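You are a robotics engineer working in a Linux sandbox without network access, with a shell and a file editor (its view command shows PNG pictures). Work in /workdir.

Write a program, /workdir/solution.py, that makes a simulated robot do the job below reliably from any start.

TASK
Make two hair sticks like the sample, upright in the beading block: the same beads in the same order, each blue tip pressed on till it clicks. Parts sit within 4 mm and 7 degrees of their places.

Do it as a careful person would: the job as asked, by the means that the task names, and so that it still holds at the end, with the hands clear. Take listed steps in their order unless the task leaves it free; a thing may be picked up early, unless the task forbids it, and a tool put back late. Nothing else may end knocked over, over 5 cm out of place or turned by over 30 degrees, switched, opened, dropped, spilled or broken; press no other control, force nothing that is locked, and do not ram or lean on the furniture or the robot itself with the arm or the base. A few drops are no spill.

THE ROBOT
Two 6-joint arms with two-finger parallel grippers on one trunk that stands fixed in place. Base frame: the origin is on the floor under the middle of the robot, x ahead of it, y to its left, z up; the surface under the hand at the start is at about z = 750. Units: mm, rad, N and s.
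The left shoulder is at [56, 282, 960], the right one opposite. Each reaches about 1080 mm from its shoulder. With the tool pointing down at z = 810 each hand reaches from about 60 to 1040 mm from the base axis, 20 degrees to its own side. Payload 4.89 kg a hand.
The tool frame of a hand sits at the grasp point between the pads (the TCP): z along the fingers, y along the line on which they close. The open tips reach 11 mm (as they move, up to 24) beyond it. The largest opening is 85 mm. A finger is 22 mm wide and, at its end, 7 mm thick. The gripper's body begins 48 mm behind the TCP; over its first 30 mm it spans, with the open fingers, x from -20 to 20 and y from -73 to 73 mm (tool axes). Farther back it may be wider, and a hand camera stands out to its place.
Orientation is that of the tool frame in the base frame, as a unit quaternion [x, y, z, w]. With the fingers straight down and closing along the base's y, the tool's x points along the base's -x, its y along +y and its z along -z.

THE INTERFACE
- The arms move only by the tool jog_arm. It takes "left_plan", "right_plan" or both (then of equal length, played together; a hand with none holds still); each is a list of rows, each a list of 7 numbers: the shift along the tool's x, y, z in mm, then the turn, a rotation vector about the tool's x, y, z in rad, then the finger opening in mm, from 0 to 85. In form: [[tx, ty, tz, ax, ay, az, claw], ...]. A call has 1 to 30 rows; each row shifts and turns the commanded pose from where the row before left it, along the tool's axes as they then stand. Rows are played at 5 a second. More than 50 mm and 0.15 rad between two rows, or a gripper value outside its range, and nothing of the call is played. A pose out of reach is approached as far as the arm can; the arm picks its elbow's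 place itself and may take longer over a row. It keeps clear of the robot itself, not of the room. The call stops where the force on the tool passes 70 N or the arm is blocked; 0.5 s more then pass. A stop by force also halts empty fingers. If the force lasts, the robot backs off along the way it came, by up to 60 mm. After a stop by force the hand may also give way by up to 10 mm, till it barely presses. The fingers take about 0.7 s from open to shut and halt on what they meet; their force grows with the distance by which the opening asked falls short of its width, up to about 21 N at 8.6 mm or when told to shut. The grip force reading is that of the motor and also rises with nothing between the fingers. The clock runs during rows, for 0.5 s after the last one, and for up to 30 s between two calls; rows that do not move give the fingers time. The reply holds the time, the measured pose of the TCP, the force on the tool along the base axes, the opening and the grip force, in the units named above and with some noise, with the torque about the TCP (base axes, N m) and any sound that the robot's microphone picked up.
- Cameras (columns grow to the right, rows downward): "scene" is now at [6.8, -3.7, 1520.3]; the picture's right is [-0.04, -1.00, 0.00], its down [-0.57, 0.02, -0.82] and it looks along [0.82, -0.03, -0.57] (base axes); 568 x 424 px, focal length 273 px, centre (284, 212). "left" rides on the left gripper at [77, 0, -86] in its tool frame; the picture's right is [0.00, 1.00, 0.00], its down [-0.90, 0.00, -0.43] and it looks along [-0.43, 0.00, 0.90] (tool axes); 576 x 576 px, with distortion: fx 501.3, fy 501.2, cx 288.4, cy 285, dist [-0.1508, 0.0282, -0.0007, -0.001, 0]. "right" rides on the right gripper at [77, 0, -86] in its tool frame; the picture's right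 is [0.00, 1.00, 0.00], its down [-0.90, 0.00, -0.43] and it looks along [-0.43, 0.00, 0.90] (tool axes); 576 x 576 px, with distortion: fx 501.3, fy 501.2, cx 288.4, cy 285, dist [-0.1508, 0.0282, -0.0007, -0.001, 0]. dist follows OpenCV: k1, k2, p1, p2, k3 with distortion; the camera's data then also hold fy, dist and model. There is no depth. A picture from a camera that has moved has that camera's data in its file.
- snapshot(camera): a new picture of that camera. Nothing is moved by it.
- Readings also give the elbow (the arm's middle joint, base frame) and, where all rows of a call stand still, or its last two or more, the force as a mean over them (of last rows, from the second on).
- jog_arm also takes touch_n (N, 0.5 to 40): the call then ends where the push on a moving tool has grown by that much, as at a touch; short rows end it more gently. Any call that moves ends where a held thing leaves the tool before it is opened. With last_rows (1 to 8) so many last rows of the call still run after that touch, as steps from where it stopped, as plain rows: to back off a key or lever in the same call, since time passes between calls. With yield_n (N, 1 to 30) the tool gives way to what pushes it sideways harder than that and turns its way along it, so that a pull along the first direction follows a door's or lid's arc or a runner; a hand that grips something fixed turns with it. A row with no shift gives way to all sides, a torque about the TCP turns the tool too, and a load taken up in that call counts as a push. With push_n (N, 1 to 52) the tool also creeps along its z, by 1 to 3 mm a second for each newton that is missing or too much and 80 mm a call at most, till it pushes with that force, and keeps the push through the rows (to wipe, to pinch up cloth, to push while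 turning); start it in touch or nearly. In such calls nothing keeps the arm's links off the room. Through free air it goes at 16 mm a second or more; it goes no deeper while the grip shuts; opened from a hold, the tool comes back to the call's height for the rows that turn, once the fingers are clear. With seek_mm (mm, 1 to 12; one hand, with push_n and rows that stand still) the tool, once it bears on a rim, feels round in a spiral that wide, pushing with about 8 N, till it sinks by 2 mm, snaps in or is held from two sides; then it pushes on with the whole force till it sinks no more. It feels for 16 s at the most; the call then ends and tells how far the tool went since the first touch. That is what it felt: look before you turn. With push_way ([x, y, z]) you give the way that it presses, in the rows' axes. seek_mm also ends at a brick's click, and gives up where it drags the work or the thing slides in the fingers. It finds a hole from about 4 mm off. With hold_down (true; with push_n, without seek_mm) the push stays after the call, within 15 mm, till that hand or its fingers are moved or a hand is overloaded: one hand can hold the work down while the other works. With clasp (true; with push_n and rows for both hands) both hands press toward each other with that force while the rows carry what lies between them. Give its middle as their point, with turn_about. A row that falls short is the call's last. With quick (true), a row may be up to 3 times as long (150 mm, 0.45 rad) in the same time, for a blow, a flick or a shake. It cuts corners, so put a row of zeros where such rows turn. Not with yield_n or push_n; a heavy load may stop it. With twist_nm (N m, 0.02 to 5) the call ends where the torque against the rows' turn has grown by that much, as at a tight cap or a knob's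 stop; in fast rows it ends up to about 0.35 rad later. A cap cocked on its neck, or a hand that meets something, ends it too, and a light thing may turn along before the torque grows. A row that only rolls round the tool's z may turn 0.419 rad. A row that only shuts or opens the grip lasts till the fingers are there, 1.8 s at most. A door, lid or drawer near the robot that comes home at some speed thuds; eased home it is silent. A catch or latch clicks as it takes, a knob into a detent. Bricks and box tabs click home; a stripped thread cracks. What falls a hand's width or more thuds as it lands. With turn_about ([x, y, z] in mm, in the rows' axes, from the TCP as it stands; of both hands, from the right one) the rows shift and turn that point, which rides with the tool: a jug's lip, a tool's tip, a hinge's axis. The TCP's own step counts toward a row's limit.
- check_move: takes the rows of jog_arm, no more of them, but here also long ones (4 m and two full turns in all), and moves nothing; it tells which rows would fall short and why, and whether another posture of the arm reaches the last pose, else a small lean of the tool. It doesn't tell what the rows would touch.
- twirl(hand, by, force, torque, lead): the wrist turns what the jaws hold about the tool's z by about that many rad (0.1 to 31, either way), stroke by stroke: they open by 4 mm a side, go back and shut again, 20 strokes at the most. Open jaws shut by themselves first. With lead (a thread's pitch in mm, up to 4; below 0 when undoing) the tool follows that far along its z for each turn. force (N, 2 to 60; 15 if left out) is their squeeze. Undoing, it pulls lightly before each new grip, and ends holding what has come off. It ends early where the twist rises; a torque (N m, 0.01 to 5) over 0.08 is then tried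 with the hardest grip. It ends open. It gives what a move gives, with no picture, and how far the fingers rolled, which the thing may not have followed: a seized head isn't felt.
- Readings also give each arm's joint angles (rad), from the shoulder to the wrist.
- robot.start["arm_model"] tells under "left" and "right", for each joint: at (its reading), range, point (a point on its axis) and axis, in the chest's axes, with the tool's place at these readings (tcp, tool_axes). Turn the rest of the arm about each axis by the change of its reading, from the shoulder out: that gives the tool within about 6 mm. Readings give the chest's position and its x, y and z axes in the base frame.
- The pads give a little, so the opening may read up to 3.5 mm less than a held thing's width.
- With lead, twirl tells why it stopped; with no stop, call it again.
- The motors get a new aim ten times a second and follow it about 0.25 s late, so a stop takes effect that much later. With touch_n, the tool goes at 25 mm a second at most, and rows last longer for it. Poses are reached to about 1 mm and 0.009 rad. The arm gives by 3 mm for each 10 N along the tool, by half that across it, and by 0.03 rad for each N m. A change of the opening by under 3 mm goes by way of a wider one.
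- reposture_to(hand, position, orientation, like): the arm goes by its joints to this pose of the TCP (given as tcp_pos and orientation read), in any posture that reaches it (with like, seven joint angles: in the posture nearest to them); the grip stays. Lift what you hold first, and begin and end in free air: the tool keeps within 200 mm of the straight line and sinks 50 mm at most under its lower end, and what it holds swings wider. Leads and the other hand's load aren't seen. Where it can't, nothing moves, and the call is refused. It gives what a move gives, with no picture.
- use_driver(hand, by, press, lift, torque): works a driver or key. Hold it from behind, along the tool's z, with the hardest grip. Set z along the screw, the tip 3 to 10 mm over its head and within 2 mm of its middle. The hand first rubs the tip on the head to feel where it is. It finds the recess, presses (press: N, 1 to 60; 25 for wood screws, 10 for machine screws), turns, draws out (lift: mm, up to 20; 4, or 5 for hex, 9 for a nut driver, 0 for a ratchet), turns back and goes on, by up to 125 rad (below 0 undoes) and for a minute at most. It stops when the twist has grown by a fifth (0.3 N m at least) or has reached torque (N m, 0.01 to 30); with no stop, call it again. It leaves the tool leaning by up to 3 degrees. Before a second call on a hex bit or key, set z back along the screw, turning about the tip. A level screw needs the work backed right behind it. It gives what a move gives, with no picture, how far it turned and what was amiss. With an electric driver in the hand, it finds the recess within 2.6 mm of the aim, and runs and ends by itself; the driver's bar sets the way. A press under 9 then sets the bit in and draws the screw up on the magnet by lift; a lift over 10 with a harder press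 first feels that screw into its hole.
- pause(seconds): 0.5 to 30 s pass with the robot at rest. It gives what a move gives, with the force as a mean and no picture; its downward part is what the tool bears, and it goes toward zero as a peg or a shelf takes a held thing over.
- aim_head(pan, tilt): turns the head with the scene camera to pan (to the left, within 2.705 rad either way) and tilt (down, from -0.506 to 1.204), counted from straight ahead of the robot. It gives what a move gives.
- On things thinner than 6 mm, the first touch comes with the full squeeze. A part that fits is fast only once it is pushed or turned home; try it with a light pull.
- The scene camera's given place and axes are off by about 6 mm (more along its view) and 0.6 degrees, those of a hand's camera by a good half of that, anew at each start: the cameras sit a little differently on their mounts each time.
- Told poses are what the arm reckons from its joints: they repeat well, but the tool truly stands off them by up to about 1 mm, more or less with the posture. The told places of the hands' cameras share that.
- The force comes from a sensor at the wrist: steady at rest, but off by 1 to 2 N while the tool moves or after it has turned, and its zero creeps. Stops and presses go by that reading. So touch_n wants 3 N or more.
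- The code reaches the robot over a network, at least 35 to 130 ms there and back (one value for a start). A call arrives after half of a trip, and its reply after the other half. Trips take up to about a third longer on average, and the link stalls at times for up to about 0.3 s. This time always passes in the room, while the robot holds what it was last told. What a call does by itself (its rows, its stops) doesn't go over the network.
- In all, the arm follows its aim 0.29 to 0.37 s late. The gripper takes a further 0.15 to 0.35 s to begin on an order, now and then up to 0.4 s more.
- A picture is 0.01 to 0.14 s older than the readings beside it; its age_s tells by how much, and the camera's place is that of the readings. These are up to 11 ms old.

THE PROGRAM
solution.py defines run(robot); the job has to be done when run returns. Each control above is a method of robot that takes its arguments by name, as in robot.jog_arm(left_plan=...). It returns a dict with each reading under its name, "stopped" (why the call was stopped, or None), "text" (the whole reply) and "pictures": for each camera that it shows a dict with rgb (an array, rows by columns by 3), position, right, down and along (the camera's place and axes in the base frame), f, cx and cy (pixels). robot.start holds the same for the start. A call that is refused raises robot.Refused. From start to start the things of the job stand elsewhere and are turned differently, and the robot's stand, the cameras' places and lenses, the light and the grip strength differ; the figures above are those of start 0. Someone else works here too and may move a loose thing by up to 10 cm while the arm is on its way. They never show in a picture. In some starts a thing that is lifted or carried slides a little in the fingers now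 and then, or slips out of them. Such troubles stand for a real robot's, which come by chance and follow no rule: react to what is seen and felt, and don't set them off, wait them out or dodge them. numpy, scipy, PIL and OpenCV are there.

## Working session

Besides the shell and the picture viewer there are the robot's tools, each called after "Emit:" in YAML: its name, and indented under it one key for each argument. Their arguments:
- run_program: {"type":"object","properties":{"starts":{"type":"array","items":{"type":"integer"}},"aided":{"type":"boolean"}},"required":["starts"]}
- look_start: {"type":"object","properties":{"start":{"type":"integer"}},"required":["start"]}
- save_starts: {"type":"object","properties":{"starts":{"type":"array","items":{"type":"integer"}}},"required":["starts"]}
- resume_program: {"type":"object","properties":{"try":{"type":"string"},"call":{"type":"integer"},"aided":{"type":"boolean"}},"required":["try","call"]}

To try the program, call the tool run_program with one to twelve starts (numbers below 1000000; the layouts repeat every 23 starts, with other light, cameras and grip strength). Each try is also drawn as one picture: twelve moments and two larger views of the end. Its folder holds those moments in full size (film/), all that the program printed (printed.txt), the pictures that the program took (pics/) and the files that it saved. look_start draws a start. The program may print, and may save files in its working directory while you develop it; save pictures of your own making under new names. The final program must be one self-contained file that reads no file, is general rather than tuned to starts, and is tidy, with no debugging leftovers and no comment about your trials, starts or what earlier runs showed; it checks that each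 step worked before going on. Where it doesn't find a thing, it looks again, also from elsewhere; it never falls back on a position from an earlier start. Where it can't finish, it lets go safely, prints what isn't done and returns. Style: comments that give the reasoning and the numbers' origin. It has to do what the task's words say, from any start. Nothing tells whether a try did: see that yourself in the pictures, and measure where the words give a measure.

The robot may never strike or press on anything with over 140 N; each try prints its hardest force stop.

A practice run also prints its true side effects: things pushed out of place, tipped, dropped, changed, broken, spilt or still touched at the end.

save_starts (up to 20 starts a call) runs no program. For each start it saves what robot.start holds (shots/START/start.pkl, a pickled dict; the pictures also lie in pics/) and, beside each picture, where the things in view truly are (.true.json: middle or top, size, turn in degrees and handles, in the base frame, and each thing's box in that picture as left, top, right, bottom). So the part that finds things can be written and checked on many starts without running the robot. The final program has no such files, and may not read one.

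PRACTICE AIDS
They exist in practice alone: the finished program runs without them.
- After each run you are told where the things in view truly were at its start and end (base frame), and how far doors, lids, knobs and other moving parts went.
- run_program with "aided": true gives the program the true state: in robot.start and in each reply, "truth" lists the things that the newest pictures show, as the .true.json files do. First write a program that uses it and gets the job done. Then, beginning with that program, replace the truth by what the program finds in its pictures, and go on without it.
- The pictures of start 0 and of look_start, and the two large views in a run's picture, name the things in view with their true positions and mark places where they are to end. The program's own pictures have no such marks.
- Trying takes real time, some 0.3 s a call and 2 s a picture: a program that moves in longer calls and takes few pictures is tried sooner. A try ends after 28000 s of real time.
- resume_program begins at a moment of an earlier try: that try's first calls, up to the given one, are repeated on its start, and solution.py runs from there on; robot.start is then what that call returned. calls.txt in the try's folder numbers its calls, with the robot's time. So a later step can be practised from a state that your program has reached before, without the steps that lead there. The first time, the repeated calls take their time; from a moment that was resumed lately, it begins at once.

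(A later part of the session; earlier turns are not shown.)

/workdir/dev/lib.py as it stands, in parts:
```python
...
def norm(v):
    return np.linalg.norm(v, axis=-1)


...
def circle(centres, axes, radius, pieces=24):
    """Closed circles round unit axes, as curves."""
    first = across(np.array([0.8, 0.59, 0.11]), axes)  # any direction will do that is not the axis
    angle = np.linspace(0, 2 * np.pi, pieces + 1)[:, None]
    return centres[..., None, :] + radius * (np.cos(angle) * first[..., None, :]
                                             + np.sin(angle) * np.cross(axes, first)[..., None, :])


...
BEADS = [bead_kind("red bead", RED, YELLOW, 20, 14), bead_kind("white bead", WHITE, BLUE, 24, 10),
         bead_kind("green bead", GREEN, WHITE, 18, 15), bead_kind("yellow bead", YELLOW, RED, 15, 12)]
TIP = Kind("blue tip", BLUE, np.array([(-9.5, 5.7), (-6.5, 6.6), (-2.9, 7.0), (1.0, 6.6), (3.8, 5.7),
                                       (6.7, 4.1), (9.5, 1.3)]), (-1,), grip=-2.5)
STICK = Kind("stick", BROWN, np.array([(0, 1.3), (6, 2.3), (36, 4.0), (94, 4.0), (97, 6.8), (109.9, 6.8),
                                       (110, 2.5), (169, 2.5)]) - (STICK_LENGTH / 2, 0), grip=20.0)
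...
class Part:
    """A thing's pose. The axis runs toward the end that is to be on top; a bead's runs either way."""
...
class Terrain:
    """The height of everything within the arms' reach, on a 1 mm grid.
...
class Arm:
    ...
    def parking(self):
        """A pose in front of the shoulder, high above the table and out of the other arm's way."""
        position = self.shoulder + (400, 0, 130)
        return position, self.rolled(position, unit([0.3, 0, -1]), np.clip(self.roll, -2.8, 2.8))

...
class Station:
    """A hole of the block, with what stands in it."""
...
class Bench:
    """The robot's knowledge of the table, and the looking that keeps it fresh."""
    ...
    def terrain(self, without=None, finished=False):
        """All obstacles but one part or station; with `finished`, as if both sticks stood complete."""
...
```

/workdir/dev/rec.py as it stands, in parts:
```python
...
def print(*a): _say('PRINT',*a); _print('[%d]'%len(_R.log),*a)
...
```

```bash
cd /workdir && cat > dev/q3.py <<'EOF'
import sys,time; sys.path.insert(0,'/workdir/dev')
from replay import *
import lib as S
from lib import *
K={k.name:k for k in BEADS+[TIP,STICK]}
def load(run,n):
    d=pickle.load(open(f'/tmp/bench_{run}_{n}.pkl','rb')); start=pickle.load(open(f'/workdir/runs/{run}/log.pkl','rb'))[1]
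    b=Bench(types.SimpleNamespace(start=start)); b.stations=[Station(h,[K[k] for k in bl]) for h,bl in zip(d['holes'],d['built'])]
    b.clutter,b.unseen,b.sample,b.jig=d['clutter'],d['unseen'],d['sample'],Terrain(d['jig']); b.loose=[Part(K[p[0]],*p[1:]) for p in d['loose']]
    for a in b.arms: a.aim=a.parking; a.position=a.parking[0]
    return b
if __name__=='__main__':
    b=load('032_start279',444)
    for p in b.loose: print(p.kind.name,p.centre,'%.2f %.2f'%(p.clarity,p.credit))
    p=min(b.loose,key=lambda p:norm(p.centre-(918,17,763))); t=b.terrain(without=p)
    h=t.heights[500:880,560:1000]; im=cv2.applyColorMap(np.clip((h-750)**.6*10.5,0,255).astype(np.uint8),cv2.COLORMAP_TURBO); cv2.circle(im,(817-560,718-500),12,(255,255,255)); cv2.imwrite('/tmp/m.png',cv2.resize(im[::-1,::-1],None,fx=1.8,fy=1.8,interpolation=0))
EOF
sleep 150; cat /tmp/q1a.log | tail -3; ls /tmp/bench_* && python3 dev/q3.py
```

```text
[427] Trying again: the right arm did not arrive: stopped in row 14 (right hand): the held thing left the tool; the commanded pose is now the measured one.
[443] Trying again: there is no room to grip the white bead at [918.  16. 763.].
[444] calls 444 cpu 194 19:46 19:49
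/tmp/bench_032_start279_444.pkl
blue tip [ 821.07 -250.82  767.58] 2.40 0.71
blue tip [ 852.06 -496.32  758.33] 1.86 0.30
red bead [1009.72  143.28  760.14] 1.51 0.27
white bead [1165.24   -3.86  761.04] 1.87 0.52
white bead [944.41 165.34 767.31] 1.34 0.43
blue tip [726.81 120.93 768.3 ] 2.67 0.72
white bead [1013.56  176.76  763.14] 1.16 0.26
yellow bead [ 893.23 -268.54  764.23] 3.83 0.70
yellow bead [ 829.12 -182.28  764.37] 4.21 0.78
green bead [ 823.94 -166.86  767.18] 2.56 0.21
white bead [917.85  16.37 763.  ] 2.52 0.21
```

View /tmp/m.png

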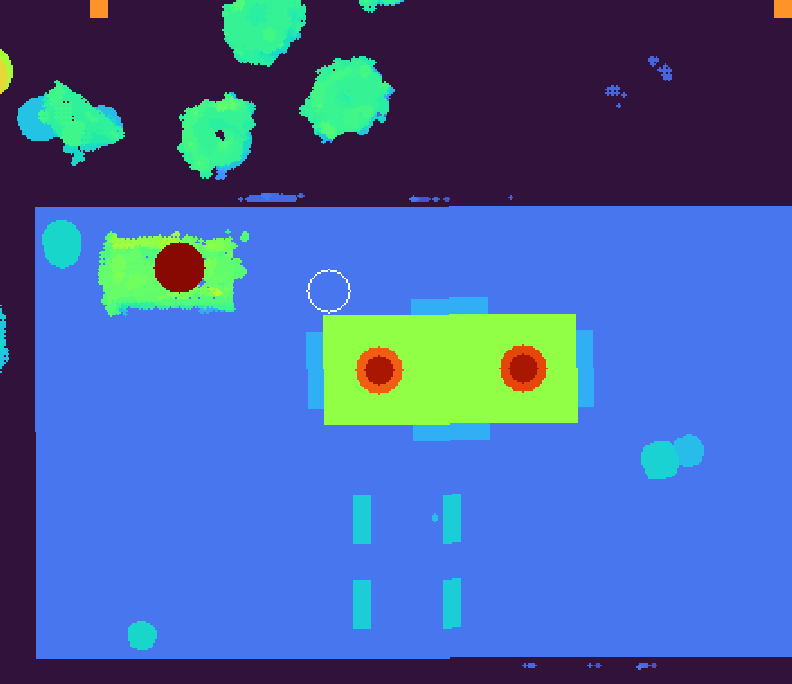

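```bash
cd /workdir && ls src dev runs | head -150 && wc -l src/*.py && cat build.sh
```

```text
dev:
alike.py
base.py
collect.py
crops.py
data.py
drop.py
drop2.py
ed.py
ends.py
fake.py
geo.py
kin.py
leans.py
lib.py
mini.py
mini2.py
mounts.pkl
mouths.py
moves.py
p1.py
p2.py
p3.py
pins.py
pinset.py
presses.py
pv.py
q1.py
q2.py
q3.py
rec.py
replay.py
show.py
skid.py
slides.py
state.py
t_arrived.py
t_arrived2.py
t_cal.py
t_fit.py
t_held.py
t_held2.py
t_outl.py
t_pins.py
t_press.py
t_relief.py
t_relief3.py
t_shape.py
t_stick.py
t_survey.py
terr.py
tmap.py
tr.sh
verdict.py
w1.py
zone.py

runs:
003_start1
004_start7
005_start0
006_start0
007_start0
008_start1
008_start10
008_start7
009_start11
009_start12
009_start13
009_start14
009_start18
009_start19
009_start21
009_start9
010_start9
011_start0
011_start9
012_start0
012_start9
013_start0
013_start1
013_start10
013_start20
013_start7
013_start9
014_start0
014_start1
014_start10
014_start20
014_start7
014_start9
015_start11
015_start12
015_start2
015_start20
015_start3
015_start4
015_start5
015_start6
015_start7
015_start8
016_start12
016_start13
016_start14
016_start15
016_start16
016_start17
016_start18
016_start19
016_start20
016_start21
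016_start22
016_start5
017_start100
017_start101
017_start102
017_start92
017_start93
017_start94
017_start95
017_start96
017_start98
017_start99
018_start115
018_start116
018_start117
018_start118
018_start119
018_start120
018_start121
018_start122
018_start123
018_start124
018_start125
018_start126
019_start127
019_start128
019_start129
019_start145
020_start150
020_start151
020_start152
020_start153
020_start154
020_start155
020_start156
020_start157
020_start158
020_start159
020_start160
   108 src/a_head.py
    56 src/b_hand.py
   161 src/c_view.py
    77 src/d_block.py
   429 src/e_parts.py
   122 src/f_terrain.py
   284 src/g_arm.py
   199 src/h_plan.py
   299 src/i_bench.py
   366 src/j_job.py
  2101 total
#!/bin/bash
# lib.py = the program proper; solution.py gets the dev files given as arguments appended
cd /workdir && cat src/*.py > dev/lib.py && if [ "$1" != lib ]; then cat src/*.py "$@" > solution.py; fi
```

```bash
cd /workdir && cat src/j_job.py
```

```text
# ---------------------------------------------------------------------------
# Handling the parts
# ---------------------------------------------------------------------------
TOUCH = 4.0  # N; the force reading is off by up to 2 N while the tool moves
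FAINT = 0.8  # clarity: a thing that is there gets 1 to 3, an empty place 0.3 or less
SNAP, HARDEST_PRESS = 10.0, 28.0  # N: what a tip needs to go on, and what it gets at the most


def check_hold(arm):
    if arm.shut:
        raise Setback(f"the {arm.held.kind.name} has slipped out of the fingers")


def is_held_well(seen, expected):
    """Whether a bead or tip has neither rolled in the fingers nor come to hang off the pads' edge."""
    return seen.axis @ expected.axis > np.cos(20 * DEG) and abs(seen.centre[0]) < PAD_HALF_WIDTH + 3.5


def let_go(arm):
    arm.held = None
    arm.set_claw(arm.gap + SLACK)


def take_hold(bench, part, station, terrain):
    """Close the fingers on a part that is meant for a station. Returns the grasp."""
    kind = part.kind
    grasp = plan_grasp(bench.arms, terrain, part, station, bench.terrain(without=station))
    if grasp is None:
        part.credit = 0.21  # so that its twin, if there is one, is tried next
        raise Setback(f"there is no room to grip the {kind.name} at {part.centre.round()}")
    arm = grasp.arm
    bench.park(arm.other)
    arm.travel(bench.terrain(), grasp.above, grasp.axes, grasp.opening)
    # A last look: it may have been moved meanwhile, and from here the camera's errors matter least.
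    view = arm.look()
    seen = part if terrain.hides(part.surface, view.place, 14, 0).mean() > 0.15 else refind(part, view)
    shift = seen.centre - part.centre
    if (seen.credit < 0.15 and seen.clarity < FAINT) or norm(shift) > 3.5 + bench.setbacks / 2:
        raise Setback(f"the {kind.name} is no longer where it was")
    part.tried += (grasp.axes[:, 1],)
    grasp.position = target = grasp.position + shift
    up = unit(grasp.above - target)
    if arm.line(target + 5 * up, step=4, touch_n=TOUCH) or arm.line(target, step=1.2, touch_n=TOUCH):
        if (arm.position - target) @ up > 2:
            arm.line(grasp.above)
            raise Setback(f"the fingers met something above the {kind.name}")
        arm.line(arm.position + up)  # they grazed the ground, and need room to close
    centre = in_tool(seen, arm.position, arm.axes).centre * (1, 0, 1)  # the fingers will centre it
    arm.set_claw(0)
    gap = arm.gap
    if not -3.5 < gap - grasp.width < 2:  # the pads give by up to 3.5 mm
        arm.set_claw(grasp.opening)
        arm.line(grasp.above)
        raise Setback(f"the fingers closed to {gap:.1f} mm, which is not the {kind.name}")
    arm.held = replace(grasp.held, centre=centre)
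    return grasp


def pick(bench, part, station):
    """Take a part off the table and lift it a little. True if it can go in place as it is held."""
    grasp = take_hold(bench, part, station, bench.terrain(without=part))
    arm = grasp.arm
    bench.loose.remove(part)
    arm.line(grasp.above, step=10)
    check_hold(arm)
    seen = fit_held(arm.held, [arm.look()])
    if seen.clarity > FAINT and part.kind is not STICK and not is_held_well(seen, arm.held):
        arm.held = seen
        return False
    return grasp.final


def set_down(bench):
    """Put the held part on a free spot of the board."""
    arm, terrain = bench.holder, bench.terrain()
    seen = fit_held(arm.held, [arm.look()])
    if seen.clarity > FAINT:
        arm.held = seen
    position, axes = plan_set_down(arm, terrain, bench.free_spots(arm, terrain))
    arm.travel(terrain, position + Grasp.LIFT * UP, axes)
    if not arm.line(position + 4 * UP, step=4, touch_n=TOUCH):
        arm.line(position - 2 * UP, step=0.8, touch_n=TOUCH)
    check_hold(arm)
    held = arm.held
    bench.loose.append(Part(held.kind, arm.position + arm.axes @ held.centre, arm.axes @ held.axis, 9, 1))
    let_go(arm)
    arm.line(position + Grasp.LIFT * UP)


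def sight_mouth(station, views):
    """Where pictures show a station's hole, or the end of its pin."""
    if not station.built:
        holes, clarities = zip(*[fit_hole(view, station.hole) for view in views])
        if min(clarities) < 0.5 or norm(holes[0] - holes[-1]) > 3:
            raise Setback("the hole is not to be seen")
        return np.mean(holes, 0)
    pin, _ = fit_pin(views, station.hole, station.beads)
    if pin.clarity < FAINT:
        raise Setback("the pin is not to be seen")
    return pin.at(PIN_END.length / 2)


def line_up(bench, station):
    """Bring the held part upright to just above a station. Returns the mouth and how deep the hand can go."""
    arm, terrain, round_about = bench.holder, bench.terrain(), bench.terrain(without=station)
    name = arm.held.kind.name
    plan = plan_delivery(arm, round_about, station, arm.held)
    if plan is None:
        raise Setback(f"the {name} cannot be brought to its place as it is held")
    # Part and mouth are seen in the same pictures, with the tool turned as it will
    # stay, so the errors of the camera and of the arm cancel.
    views = []
    for lookout in sorted(plan.lookouts, key=lambda lookout: norm(lookout - arm.position)):
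        arm.travel(terrain, lookout, plan.axes)
        views.append(arm.look())
    mouth = sight_mouth(station, views)
    hover = 3 if station.built else 9  # any lower, a stick's point would be lost against the dark hole
    for tolerance in (0.8, 0.8, 1.1, 1.4):  # mm; the countersinks catch twice as much
        check_hold(arm)
        seen = fit_held(arm.held, views[-1:])
        if seen.clarity < FAINT:
            raise Setback(f"the {name} is not clearly seen in the fingers")
        arm.held = seen
        axes = arm.aim[1]
        upright = (axes @ seen.axis)[2] > np.cos(tolerance * (1.6 if seen.kind is STICK else 5) * DEG)
        axes = axes if upright else righted(axes, seen)
        position = over(mouth, axes, seen)
        if upright and norm((position - arm.aim[0])[:2]) < tolerance:
            return mouth, plan.depth
        ends = position + np.outer([12, 3 - plan.depth], UP)
        if not arm.can_stand(round_about, ends, np.array([axes] * 2), hand_points(arm.gap + SLACK), 3).all():
            raise Setback(f"the {name} has slid too far in the fingers")
        arm.line(ends[0], axes, step=12)
        arm.line(position + hover * UP, step=4, touch_n=TOUCH)
        views.append(arm.look())
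    raise Setback(f"the {name} keeps sliding in the fingers")


def lower(arm, mouth, depth, step, touch=TOUCH):
    """Lower the held part until it is `depth` past a mouth or meets something. Returns how far it got."""
    level = over(mouth, arm.axes, arm.held)
    arm.line(level - depth * UP, step=step, touch_n=touch)
    return level[2] - arm.position[2]


def slide_in(arm, mouth, depth):
    """Lower the held stick into a hole, or the held bead down a pin. True if it went in."""
    reached = lower(arm, mouth, 11, 1.0)
    if reached > 9:
        reached = lower(arm, mouth, depth, 3.0)
    return reached > (25 if arm.held.kind is STICK else 8)  # from there its own weight takes it home


def trim(arm, mouth):
    """Centre the held part over a mouth by the measured pose, which may stand a mm off the aim."""
    for _ in range(2):
        offset = at_height(over(mouth, arm.axes, arm.held) - arm.position, 0)
        if norm(offset) > 0.6:  # less is within the scatter of each arrival
            arm.line(arm.aim[0] + 0.8 * offset)


def heard_snap(arm):
    return any(sound in arm.reply["text"] for sound in ("snap", "click"))


def press_home(arm, setbacks):
    """Press the held tip down until it has snapped on and bears on the beads. True if it has.

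    Only the sound tells: a tip that has skidded off the pin comes to bear on the beads too.
    """
    hardest = min(SNAP + 4 + 2 * setbacks, HARDEST_PRESS)  # gently at first: pressed hard, a caught tip skids off
    free, start, snapped = arm.force, arm.position[2], False
    # The arm and the wrist give by some 6 mm for each 10 N, so the aim must go well past the seat.
    for _ in range(18):
        arm.line(arm.aim[0] - 1.5 * UP, step=0.8)
        push = arm.force - free
        snapped |= heard_snap(arm)
        skidded = norm(push[:2]) > 4.5 or start - arm.position[2] > 15  # the seat is some 10 mm down
        if push[2] > (SNAP if snapped else hardest) or skidded or arm.shut:
            break
    arm.line(arm.position)  # takes the load off
    return snapped or heard_snap(arm)


def press_again(bench, station, tip):
    """Take hold of a tip that sits on its pin without having snapped on, and press it home."""
    terrain = bench.terrain(without=station)
    terrain.add(station.hole, tip.bottom, 13)
    grasp = take_hold(bench, tip, station, terrain)
    press_home(grasp.arm, bench.setbacks + 1)
    let_go(grasp.arm)
    grasp.arm.line(grasp.above, step=10)


def put_in_place(bench, station):
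    """Put the held part on a station and let go of it."""
    arm = bench.holder
    kind = arm.held.kind
    mouth, depth = line_up(bench, station)
    clear = over(mouth + 14 * UP, arm.axes, arm.held)
    if kind is TIP:
        lower(arm, mouth, -1, 1.0)
        trim(arm, mouth)
        went_well = press_home(arm, bench.setbacks)
    else:
        went_well = slide_in(arm, mouth, min(depth, station.depth - 2))
    if went_well or arm.shut:
        station.in_doubt = True
        let_go(arm)
    elif kind is TIP:  # in a skid the pads may have pinched the top bead: lift that clear too, and see to it anew
        clear = clear + station.built.pop().length * UP
        station.in_doubt = True
    arm.line(clear, step=10)
    if arm.held:
        raise Setback(f"the {kind.name} did not go in place")


def has_arrived(bench, station, kind):
    """Whether pictures show a part of a kind in place, on top of what a station had before."""
    top = at_height(station.hole, PIN_Z)
    views = bench.side_views(top)
    if kind is TIP:
        return fit_upright_tip(views, top).genuine
    pin, last = fit_pin(views, station.hole, station.beads + [kind] * (kind in BEADS))
    if kind is STICK:
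        return pin.clarity > FAINT
    # The bare pin gives a missing bead a clarity of up to 1.3, and the bead beneath can pass for its dots.
    # So its colour must show too, unless that is white, which the grey board shares.
    return last.clarity > 1.6 and (kind.colour is WHITE or judged(last, views).credit > 0.1)


def compare_with_sample(bench, station):
    """Check a stick that has just got its tip. A tip that is not home is pressed again."""
    top = at_height(station.hole, bench.sample[2])
    tip, beads = read_stick(bench.side_views(top), top)
    if tip.centre[2] > top[2] + 3:  # a loose tip rests 5 mm above its seat; the pictures are good to 2
        press_again(bench, station, tip)
        raise Setback("the blue tip stood higher than the sample's")
    if beads != station.beads:
        raise Setback("the beads are seen as: " + ", ".join(kind.name for kind in beads))


# ---------------------------------------------------------------------------
# The job
# ---------------------------------------------------------------------------
def insist(bench, tries, step, *arguments):
    """Carry out a step, with some more tries after setbacks."""
    for attempt in range(1, tries + 1):
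        try:
            outcome = step(*arguments)
            bench.setbacks = 0
            return outcome
        except Setback as setback:
            bench.setbacks += 1
            if attempt == tries or isinstance(setback, Missing):
                raise
            print(f"Trying again: {setback}.")


def note_loss(bench):
    """If a part has slipped out of the fingers, open them and look where it fell."""
    arm = bench.holder
    if arm and arm.shut:
        kind, place = arm.held.kind, arm.position
        for station in bench.stations:  # it may have dropped right in place
            station.in_doubt |= norm((station.hole - place)[:2]) < 30
        let_go(arm)
        bench.look_round(place, kind)


def add(bench, station, kind):
    """Get a part of a kind and put it on a station, going on from whatever an earlier try has left."""
    note_loss(bench)
    if bench.holder and (bench.holder.held.kind is not kind or bench.setbacks % 2 == 0):  # or its hold keeps failing
        set_down(bench)
    if not (station.in_doubt and has_arrived(bench, station, kind)):
        station.in_doubt = False
        for _ in range(4):
            if not bench.holder and not pick(bench, bench.locate(kind), station):
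                set_down(bench)
        if not bench.holder:
            raise Setback(f"the {kind.name} does not come to lie well")
        put_in_place(bench, station)
        if not has_arrived(bench, station, kind):
            raise Setback(f"the {kind.name} is not seen in its place")
    if kind is TIP:
        compare_with_sample(bench, station)
    station.built.append(kind)
    station.in_doubt = False


def build_up(bench, station, kinds):
    """Add whatever a station lacks of some kinds, which are listed from the stick up."""
    for kind in kinds[len(station.built):]:
        add(bench, station, kind)


def empty_hands(bench):
    note_loss(bench)
    if bench.holder:
        set_down(bench)


def bring_forward(bench):
    """Move those parts into the open that standing sticks would shut in."""
    station = Station(bench.stations[0].hole, [STICK])
    settled = [part for part in bench.loose if part.kind is STICK]
    behind = bench.on_jig(50, 0)
    empty_hands(bench)
    if bench.setbacks:  # what was moved or dropped may have come to lie just there
        bench.take_stock(bench.photograph(behind, 370, 35), BEADS + [TIP])
    for _ in range(20):
        if bench.holder:
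            set_down(bench)
            settled.append(bench.loose[-1])
        guess = next((part for part in bench.loose if part not in settled and norm(part.centre - behind) < 140), None)
        if guess is None:
            return
        settled.append(guess)
        grasp = plan_grasp(bench.arms, bench.terrain(without=guess, finished=True), guess, station, bench.terrain())
        if not (grasp and grasp.cost < 2) and (part := bench.examine(guess)):
            pick(bench, part, station)


def make_sticks(bench):
    """Do the job as far as it can be done. Returns what is not done, and why."""
    insist(bench, 3, bench.set_up)
    insist(bench, 3, bench.survey)
    insist(bench, 3, bench.find_sample)
    order = insist(bench, 4, bench.read_sample)
    print("The sample, from the collar up:", ", ".join(kind.name for kind in order))
    try:
        insist(bench, 6, bring_forward, bench)
    except Setback as setback:
        print(f"Going on: {setback}.")
    kinds = [STICK, *order, TIP]
    steps = [(station, 1) for station in bench.stations]  # both sticks first, while the hands have room
    steps += itertools.product(bench.stations, range(2, len(kinds) + 1))
    undone = {}
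    for station, count in steps:
        if station.name not in undone:  # one stick's trouble does not hold up the other
            try:
                insist(bench, 3, empty_hands, bench)
                insist(bench, 10, build_up, bench, station, kinds[:count])
            except Setback as setback:
                undone[station.name] = setback
    return undone


def run(robot):
    bench = Bench(robot)
    try:
        undone = make_sticks(bench)
    except Setback as setback:
        undone = {"both hair sticks": setback}
    endings = {"emptying the hands": (empty_hands, bench)}
    endings.update({f"parking the {arm.name} arm": (bench.park, arm) for arm in bench.arms})
    for what, ending in endings.items():
        try:
            insist(bench, 3, *ending)
        except Setback as setback:
            undone[what] = setback
    for what, why in undone.items():
        print(f"Not done: {what}: {why}.")
    if not undone:
        print("Both hair sticks stand finished in the block.")
```

```bash
cd /workdir && cat src/e_parts.py
```

```text
# ---------------------------------------------------------------------------
# Beads, tips and sticks: their shapes, and fitting these to pictures
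# ---------------------------------------------------------------------------
@dataclass(eq=False)
class Kind:
    """A kind of part: a body of revolution in one colour."""
    name: str
    colour: np.ndarray
    profile: np.ndarray  # (height above the centre, radius)
    bored_ends: tuple = ()  # 1 is the upper end, -1 the lower
    dots: np.ndarray = None  # the colour of the dots round its waist
    grip: float = 0.0  # the height at which it is widest, and is held

    @property
    def radius(self):
        return self.profile[:, 1].max()

    @property
    def length(self):
        return np.ptp(self.profile[:, 0])

    def extent(self, axes, directions):
        """How far the body reaches from its centre in some directions."""
        along = dot(directions, axes)
        sideways = np.sqrt(np.maximum(dot(directions, directions) - along ** 2, 0))
        return (np.stack([along, sideways], -1) @ self.profile.T).max(-1)


def bead_kind(name, colour, dots, width, length):
    """Every bead is a barrel whose flat faces are three quarters as wide as its waist."""
    level = np.linspace(-1, 1, 9)
    return Kind(name, colour, np.c_[level * length / 2, (1 - level ** 2 / 4) * width / 2], (1, -1), dots)


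BEADS = [bead_kind("red bead", RED, YELLOW, 20, 14), bead_kind("white bead", WHITE, BLUE, 24, 10),
         bead_kind("green bead", GREEN, WHITE, 18, 15), bead_kind("yellow bead", YELLOW, RED, 15, 12)]
TIP = Kind("blue tip", BLUE, np.array([(-9.5, 5.7), (-6.5, 6.6), (-2.9, 7.0), (1.0, 6.6), (3.8, 5.7),
                                       (6.7, 4.1), (9.5, 1.3)]), (-1,), grip=-2.5)
STICK = Kind("stick", BROWN, np.array([(0, 1.3), (6, 2.3), (36, 4.0), (94, 4.0), (97, 6.8), (109.9, 6.8),
                                       (110, 2.5), (169, 2.5)]) - (STICK_LENGTH / 2, 0), grip=20.0)
# Three convex pieces of a stick, which fix its place lengthwise.
POINT = Kind("point", BROWN, np.array([(-3, 1.3), (3, 2.3)]))
COLLAR = Kind("collar", BROWN, np.array([(-8, 4.0), (-5, 6.8), (7.4, 6.8), (8, 6.2)]))
PIN_END = Kind("pin", BRASS, np.array([(-4, 2.5), (2.4, 2.5), (4, 1.3)]))
BORE_RIMS = [(4.1, 0.0, 0.25), (2.85, 1.2, 0.5)]  # the countersink's edges: radius, depth, weight in a fit


@dataclass(eq=False)
class Part:
    """A thing's pose. The axis runs toward the end that is to be on top; a bead's runs either way."""
    kind: Kind
    centre: np.ndarray
    axis: np.ndarray
    clarity: float = 0.0  # see match
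    credit: float = 0.0  # see judged
    hollowness: float = 0.0  # see bore_shown
    tried: tuple = ()  # the lines along which the fingers have tried to close on it where it lies

    @property
    def promise(self):
        """How sure it is that this is a part. Much is white, so a white bead must show its bore or dots too."""
        doubt = 1.8 - 2.4 * self.hollowness if self.kind.colour is WHITE else 0.6  # the clarity of look-alikes
        return (self.clarity - doubt) * np.clip(self.credit, 0, 0.6)

    @property
    def genuine(self):
        """In close pictures beads and tips promise 0.35 to 1.8, sticks 0.3 to 0.7."""
        return self.promise > 0.19

    def overlaps(self, other):
        """Whether two sightings are of the same thing. Sticks go by their pins, which are seen best."""
        height, within = (COLLAR_END / 2, 25) if self.kind is STICK else (0, 13)
        return self.kind is other.kind and norm((self.at(height) - other.at(height))[:2]) < within

    def at(self, height):
        """The point on the axis that far above the centre."""
        return self.centre + np.multiply.outer(height, self.axis)

    @property
    def surface(self):
        """Points all over the part."""
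        heights = np.linspace(-0.5, 0.5, int(self.kind.length / 2.5) + 1) * self.kind.length
        radii = np.interp(heights, *self.kind.profile.T)
        return circle(self.at(heights), self.axis, radii[:, None, None], 16).reshape(-1, 3)

    @property
    def bottom(self):
        return self.centre[2] - self.kind.extent(self.axis, -UP)

    @property
    def top(self):
        return self.centre[2] + self.kind.extent(self.axis, UP)


def outline(kind, view, centres, axes):
    """A part's silhouette for a stack of poses, as closed curves with the part on their left."""
    distance = norm(centres - view.place)
    sight = (centres - view.place) / distance[:, None]
    lengthwise = across(axes + 1e-6, sight)
    plane = np.stack([lengthwise, np.cross(lengthwise, sight)], 1)
    normals, rays = (heading(np.linspace(0, 2 * np.pi, count))[:, :2] for count in (33, 37))
    # The tangent planes pass through the camera, so they lean toward it.
    tangents = kind.extent(axes[:, None], normals @ plane - (sight * kind.radius / distance[:, None])[:, None])
    reach = (tangents[:, None] / np.maximum(rays @ normals.T, 1e-3)).min(-1)
    return centres[:, None] + reach[..., None] * (rays @ plane)


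def match(kind, views, centres, axes, width):
    """How well poses of a part explain the pictures, seen `width` mm to each side of its edges."""
    if kind is STICK:
        return (0.75 * match_stick(views, centres + STICK_LENGTH / 2 * axes, axes, width, STICK_LENGTH, [])
                + 0.25 * match(POINT, views, centres - (STICK_LENGTH - POINT.length) / 2 * axes, axes, width))
    total = 0
    for view in views:
        pixels = max(width * view.scale(centres[0]), 0.8)
        edge = Edge(view, outline(kind, view, centres, axes), pixels)
        shaded = view.of_held_part and kind.colour is WHITE  # between the fingers, white turns dark grey
        total += edge.mean(edge.strength + (0.5 if shaded else 2) * edge.step(kind.colour))
        toward = unit(view.place - centres)
        end = np.sign(dot(axes, toward))
        open_to_view = np.isin(end, kind.bored_ends) * np.clip(2 * abs(dot(axes, toward)) - 0.6, 0, 1)
        for radius, depth, weight in BORE_RIMS:
            rim = circle(centres + (end * (kind.length / 2 - depth))[:, None] * axes, axes, radius, 16)
            edge = Edge(view, rim, pixels)
            total += weight * open_to_view * edge.mean(edge.strength - 0.7)  # a missing bore counts against
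        if view.of_held_part and kind in BEADS:
            total += open_to_view * match_face(kind, view, centres, end[:, None] * axes, pixels)
        if kind.dots is not None:
            waist = circle(centres, axes, kind.radius, 48)
            facing = np.clip(2 * dot(unit(waist - centres[:, None]), toward[:, None]) - 0.7, 0, 1)
            on_dot = sample(view.soft(0.7 * view.scale(centres[0]), kind.dots), view.project(waist))
            on_dot = cv2.morphologyEx(on_dot, cv2.MORPH_TOPHAT, np.ones((1, 6)))  # a broad patch is another thing
            total += 12 * (facing * on_dot).mean(-1)
    return total / len(views)


def match_face(kind, view, centres, axes, pixels):
    """What tells the tilt of a bead right before the camera: its face's rim, and the far end of its bore."""
    face = Edge(view, circle(centres + kind.length / 2 * axes, axes, kind.profile[0, 1]), pixels)
    radius, depth, _ = BORE_RIMS[1]
    half = (kind.length / 2 - depth) * axes
    rim = circle(centres - half, axes, radius, 16)
    rays = view.place - rim
    at_near_end = rim + rays * (2 * norm(half)[:, None] / (dot(rays, axes[:, None]) + 1e-6))[..., None]
    in_sight = np.clip(1 + 3 * (radius - norm(at_near_end - (centres + half)[:, None])), 0, 1)
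    far = Edge(view, rim, pixels)
    return 0.7 * face.mean(face.strength) + 0.4 * far.mean(far.strength * in_sight[:, 1:])


def uppermost(beads):
    """The kind of the last thing on a pin, and how far its centre lies under the pin's end."""
    last = beads[-1] if beads else COLLAR
    return last, STICK_LENGTH - COLLAR_END - sum(kind.length for kind in beads) + last.length / 2


def match_stick(views, ends, axes, width, length, beads):
    """As match, for the last `length` mm of a stick whose pin ends at `ends`."""
    last, depth = uppermost(beads)
    total = match(last, views, ends - depth * axes, axes, max(width, 0.6 * bool(beads)))  # beads have some play
    if not views[0].of_held_part:  # a held stick's pin runs out of the picture
        weight = 1 if beads else 0.5  # a bright bead says more than the dark collar
        total = weight * total + match(PIN_END, views, ends - PIN_END.length / 2 * axes, axes, width)
    depths = np.linspace(2, length - 1, 24)
    radii = np.interp(STICK_LENGTH / 2 - depths, *STICK.profile.T)[:, None]
    spine = ends[:, None] - depths[:, None] * axes[:, None]
    for view, side in itertools.product(views, (1, -1)):
        aside = np.cross(axes, unit(ends - view.place))
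        edge = Edge(view, spine + side * radii * unit(aside)[:, None], max(width * view.scale(ends[0]), 0.8))
        step = np.where(depths[1:] < STICK_LENGTH - COLLAR_END, edge.step(BRASS), edge.step(BROWN))
        weight = np.minimum(norm(aside) * length / 10, 1)  # seen from its end, a short pin hardly has sides
        total += weight * edge.mean(edge.strength + side * step) / (2 * len(views))
    return total / 2.5


def refine(part, views, width, shift, swing, rounds=6, expected=None):
    """Improve a pose that may be off by about `shift` mm and `swing` rad.

    What the pictures leave open is settled by the expected pose, if there is one.
    """
    first = across(np.array([0.8, 0.59, 0.11]), part.axis)
    sideways = np.array([first, np.cross(part.axis, first)])

    def score(trials):
        centres, axes = trials[:, :3], unit(part.axis + trials[:, 3:] @ sideways)
        fits = match(part.kind, views, centres, axes, width)
        if expected is not None:
            fits -= 0.06 * np.log1p((norm(centres - expected.centre) / 1.5) ** 2)
            firmness = 0.16 if part.kind is TIP else 0.06  # from above, a tip's outline says little of its tilt
            fits -= firmness * np.log1p((norm(axes - expected.axis) / 0.08) ** 2)
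            if part.kind is not STICK:  # one picture hardly tells its distance
                fits -= 0.007 * ((centres - expected.centre) @ unit(expected.centre - views[0].place)) ** 2
        return fits

    best, clarity = climb(score, [*part.centre, 0, 0], [*np.broadcast_to(shift, 3), swing, swing], rounds, 100)
    return Part(part.kind, best[:3], unit(part.axis + best[3:] @ sideways), clarity)


def bore_shown(bead, views):
    """From 0 to 0.5: how clearly pictures show a dark bore in a bead's face."""
    darkness = []  # beads get 0.55 or more, printed and painted things under 0.3
    for view in views:
        facing = bead.axis @ unit(view.place - bead.centre)
        end = bead.at(np.sign(facing) * (bead.kind.length / 2 - 1))
        rings = [circle(end, bead.axis, np.reshape(radii, (-1, 1, 1))) for radii in ((0.7, 1.4, 2.1), 6.5)]
        if abs(facing) > 0.45 and view.shows(rings[1]).all():
            bore, face = (np.percentile(view.colours(ring).max(-1), 25) for ring in rings)
            darkness.append(1 - bore / (face + 1))
    return float(np.clip(1.5 * (np.median(darkness or [0]) - 0.3), 0, 0.5))


def judged(part, views):
    """The part with its credit: how clearly its colour fills its outline and ends there.

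    True parts get 0.4 to 1, painted look-alikes about 0.
    """
    values = []
    for view in views:
        if part.kind is STICK:  # judged by its pin, since its wood is much like the table's
            colour, hubs = BRASS, part.at(np.linspace(COLLAR_END + 8, STICK_LENGTH - 3, 30) - STICK_LENGTH / 2)
            spokes = np.outer([1, -1] * 15, PIN_END.radius * unit(np.cross(part.axis, part.centre - view.place)))
        else:
            colour, hubs = part.kind.colour, part.centre
            spokes = outline(part.kind, view, part.centre[None], part.axis[None])[0] - hubs
        inside = np.concatenate([hubs + 0.6 * spokes, hubs + 0.75 * spokes])
        outside = hubs + spokes + 1.6 * unit(spokes)
        if view.shows(inside).mean() > 0.7 and view.shows(outside).mean() > 0.3:
            inner, outer = (sample(view.soft(0.7, colour), view.project(points[view.shows(points)]))
                            for points in (inside, outside))
            glints = 50 if part.kind is STICK else 25  # per cent of it that may show another colour
            values.append(np.percentile(inner, glints) - np.percentile(outer, 65))
    credit = float(np.median(values or [0]))
    if part.kind.colour is not WHITE:
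        return replace(part, credit=credit)
    hollowness = bore_shown(part, views)  # the grey board is itself half white, so the colour says less
    return replace(part, credit=max(2 * credit, hollowness), hollowness=hollowness)


def fit_part(kind, views, near, thorough=True):
    """The pose of a part that lies within a few mm of a place, however it is turned."""
    rank = np.arange(300) + 0.5  # directions spread evenly along a spiral; a bead needs only the upper half
    rise = 1 - rank / (150 if kind is TIP else 300)
    axes = heading(2.4 * rank) * np.sqrt(1 - rise ** 2)[:, None] + rise[:, None] * UP
    scores = match(kind, views, np.tile(near, (len(axes), 1)), axes, 1.0)
    if not thorough:
        return judged(refine(Part(kind, near, axes[np.argmax(scores)]), views, 0.9, 1.0, 0.15, 4), views)
    starts = [UP, axes[np.argmax(scores - 100 * (abs(rise) > 0.08))]]  # standing and lying are likeliest
    for _ in range(3):
        closeness = axes @ np.transpose(starts)
        tried = (closeness if kind is TIP else abs(closeness)).max(1) > np.cos(30 * DEG)
        starts.append(axes[np.argmax(scores - 100 * tried)])
    fits = [refine(refine(Part(kind, near, axis), views, 0.9, (0.8, 0.8, 1.8), 0.1, 4), views, 0.4, 0.25, 0.08, 4)
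            for axis in starts]
    return judged(refine(max(fits, key=lambda fit: fit.clarity), views, 0.35, 0.15, 0.03), views)


def fit_held(expected, views):
    """The pose of a part in the fingers, in the tool frame. It may have slid from where it was."""
    views = [view.from_tool() for view in views]
    kind = expected.kind
    swing = 3 / kind.length
    # It can slide between the pads, and pivot about the line on which they close.
    slides = np.arange(-9, 10, 1.5)
    if kind is STICK:  # its point is so far out that even the pads' give shows
        along, aside, angle, askew = grid(slides, [0], np.arange(-0.3, 0.3, 0.01), (-0.016, 0, 0.016))
    else:
        along, aside, angle, askew = grid(slides, slides, np.arange(-0.8, 0.9, 0.2), [0])
    axes = unit(turn(np.outer(angle, (0, 1, 0))) @ expected.axis + np.outer(askew, (0, 1, 0)))
    pivot = ((0, 0, 19) - expected.centre) @ expected.axis
    centres = expected.at(pivot + along) + np.outer(aside, np.cross(expected.axis, (0, 1, 0))) - pivot * axes
    best = np.argmax(match(kind, views, centres, axes, 1.0))
    slid = refine(Part(kind, centres[best], axes[best]), views, 0.8, 0.6, swing / 2, 4, expected)
    fits = [refine(start, views, 0.35, 0.4, swing / 3, 9, expected) for start in (expected, slid)]
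    fit = max(fits, key=lambda fit: fit.clarity)
    if kind is STICK:  # all depends on its point
        fit.clarity = min(fit.clarity, match(POINT, views, fit.at([(POINT.length - kind.length) / 2]),
                                             fit.axis[None], 0.4)[0])
    return fit


def refind(part, view):
    """The part as one more picture shows it: shifted sideways at the most."""
    for width, shift in ((0.9, 1.0), (0.4, 0.3)):
        part = refine(part, [view], width, (shift, shift, 0), 0)
    return judged(part, [view])


def fit_pin(views, hole, beads):
    """The end of the pin that stands in a hole, and the last thing on it, as parts."""
    pivot = hole - 5 * UP  # the stick rocks about the hole's narrow mouth
    expected = end = at_height(hole, PIN_Z)
    for width, spread in ((1.0, 1.5), (0.35, 0.35)):
        def score(ends):
            bare = PIN_Z - STACK_Z - sum(kind.length for kind in beads)
            return (match_stick(views, ends, unit(ends - pivot), width, bare, beads)
                    - 0.04 * np.log1p((norm(ends - expected) / 1.5) ** 2))
        end, clarity = climb(score, end, [spread] * 3, 6)
    axis = unit(end - pivot)
    last, depth = uppermost(beads)
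    pin = Part(PIN_END, end - PIN_END.length / 2 * axis, axis, clarity)
    return pin, refine(Part(last, end - depth * axis, axis), views, 0.5, 0.3, 0, 3)


def fit_upright_tip(views, near):
    """The tip that sits on a stick within a centimetre or so of a place."""
    tip = Part(TIP, near, UP)
    for width, shift in ((2.5, 6.0), (0.9, 1.2), (0.4, 0.3)):
        tip = refine(tip, views, width, shift, 0)
    return judged(tip, views)


# ---------------------------------------------------------------------------
# Finding things in pictures
# ---------------------------------------------------------------------------
def patches(view, colour):
    """Convex outlines of patches of a colour, for strict and for lax ideas of that colour."""
    alike = view.soft(0.7, colour) * view.unhidden
    for threshold in np.arange(0.3, 0.96, 0.06):
        mask = (alike > threshold).astype(np.uint8)
        for contour in cv2.findContours(mask, cv2.RETR_LIST, cv2.CHAIN_APPROX_SIMPLE)[0]:
            if cv2.contourArea(contour, oriented=True) < -40:  # neither a speck nor a hole's edge
                yield cv2.convexHull(contour)


def blobs(kind, view, z):
    """Pixels of compact patches that have a kind's colour and, at the level z, its size."""
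    found = []
    for hull in patches(view, kind.colour):
        moments = cv2.moments(hull)
        pixel = np.array([moments["m10"], moments["m01"]]) / moments["m00"]
        radius = kind.radius * view.scale(view.on_plane(pixel, z))
        size = moments["m00"] / (np.pi * radius ** 2)
        if 0.5 < size < 1.9 and cv2.minEnclosingCircle(hull)[1] < 1.75 * radius:
            found.append((abs(size - 1.05), pixel, radius))
    kept = []
    for _, pixel, radius in sorted(found, key=lambda blob: blob[0]):
        if all(norm(pixel - other) > radius for other in kept):
            kept.append(pixel)
    return kept


def triangulate(views, pixels):
    """The point nearest to the rays of a pixel in each view."""
    rays = [unit(view.on_plane(pixel, 0) - view.place) for view, pixel in zip(views, pixels)]
    squares = [np.eye(3) - np.outer(ray, ray) for ray in rays]
    return np.linalg.solve(sum(squares), sum(square @ view.place for square, view in zip(squares, views)))


def sightings(kind, views, low, high):
    """Places between two levels where patches of a kind's colour line up in two pictures or more."""
    middle = (low + high) / 2
    seen = [(view, pixel) for view in views for pixel in blobs(kind, view, low)]
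    found = []
    for (view_a, a), (view_b, b) in itertools.combinations(seen, 2):
        if view_a is not view_b and norm(view_a.on_plane(a, middle) - view_b.on_plane(b, middle)) < (high - low) / 2:
            place = triangulate([view_a, view_b], [a, b])
            agree = {view: pixel for view, pixel in seen if norm(view.project(place) - pixel) < 3 * view.scale(place)}
            if len(agree) > 1:
                found.append((len(agree), triangulate(agree, agree.values())))
    kept = []
    for _, place in sorted(found, key=lambda sighting: -sighting[0]):
        if low < place[2] < high and all(norm((place - other)[:2]) > kind.radius for other in kept):
            kept.append(place)
    return kept


def fit_lying_stick(views, middle, sight, bearing):
    """The stick whose pin has its middle somewhere on a line of sight, and lies along a bearing."""
    way, swerve, rise = grid((0, np.pi), (-0.02, 0, 0.02), np.arange(-16, 30, 2))
    fits = []
    for slope in np.linspace(-0.15, 0.15, 7):  # each is followed up, or the point may be taken for its shadow
        axes = unit(heading(bearing + way + swerve) + slope * UP)
        centres = middle + np.outer(rise, sight) - COLLAR_END / 2 * axes
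        best = np.argmax(match(STICK, views, centres, axes, 1.5))
        fits.append(refine(Part(STICK, centres[best], axes[best]), views, 1.2, 1.5, 0.02, 5))
    rough = max(fits, key=lambda fit: fit.clarity)
    return judged(refine(refine(rough, views, 0.8, 0.8, 0.01), views, 0.45, 0.4, 0.008), views)


def lying_sticks(views):
    """Sticks, found by their brass pins."""
    pin = STICK_LENGTH - COLLAR_END
    sticks, tried = [], []
    for view in views:
        for hull in patches(view, BRASS):
            corners = view.on_plane(hull[:, 0], BOARD_Z + 10)
            middle, sides, angle = cv2.minAreaRect(corners[:, :2].astype(np.float32))
            middle = at_height(middle, BOARD_Z + 10)
            showing = [v for v in views if v.shows(corners).all()]
            if (abs(max(sides) - pin) > 12 or min(sides) > 9 or len(showing) < 2
                    or any(norm(middle - other) < 12 for other in tried)):
                continue
            tried.append(middle)
            sticks.append(fit_lying_stick(showing, middle, unit(view.place - middle),
                                          np.radians(angle + 90 * (sides[1] > sides[0]))))
    return sticks


def loose_parts(kind, views, jig, thorough):
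    """Whatever may be a part of a kind, lying on the table or on the jig."""
    if kind is STICK:
        return lying_sticks(views)
    parts = []
    for place in sightings(kind, views, TABLE_Z - 6, BLOCK_Z + 22):
        showing = [view for view in views if view.shows(place)]
        if showing and jig.headroom(place, 6) < 26:
            parts.append(fit_part(kind, showing, place, thorough))
    return parts


def read_stick(views, place):
    """The tip of an upright beaded stick near a place, and the beads under it from the bottom up."""
    tip = fit_upright_tip(views, place)
    if not tip.genuine:
        raise Setback(f"no blue tip is seen near {place.round()}")
    beads, level = [], tip.at(-TIP.length / 2)
    while True:
        alike = {kind: [] for kind in BEADS}
        for kind, view in itertools.product(BEADS, views):
            waist = circle(level - 0.5 * kind.length * UP, UP, kind.radius, 48)
            waist = waist[(waist - level) @ across(view.place - level, UP) > 0.6 * kind.radius]
            band = np.concatenate([waist - 2.5 * UP, waist, waist + 2.5 * UP])
            alike[kind].append(np.median(likeness(kind.colour, view.colours(band))))
        kind = max(BEADS, key=lambda kind: np.mean(alike[kind]))
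        if np.mean(alike[kind]) < 0.25 or level[2] - kind.length < STACK_Z - 5:
            return tip, beads
        beads.insert(0, kind)
        level = level - kind.length * UP
```

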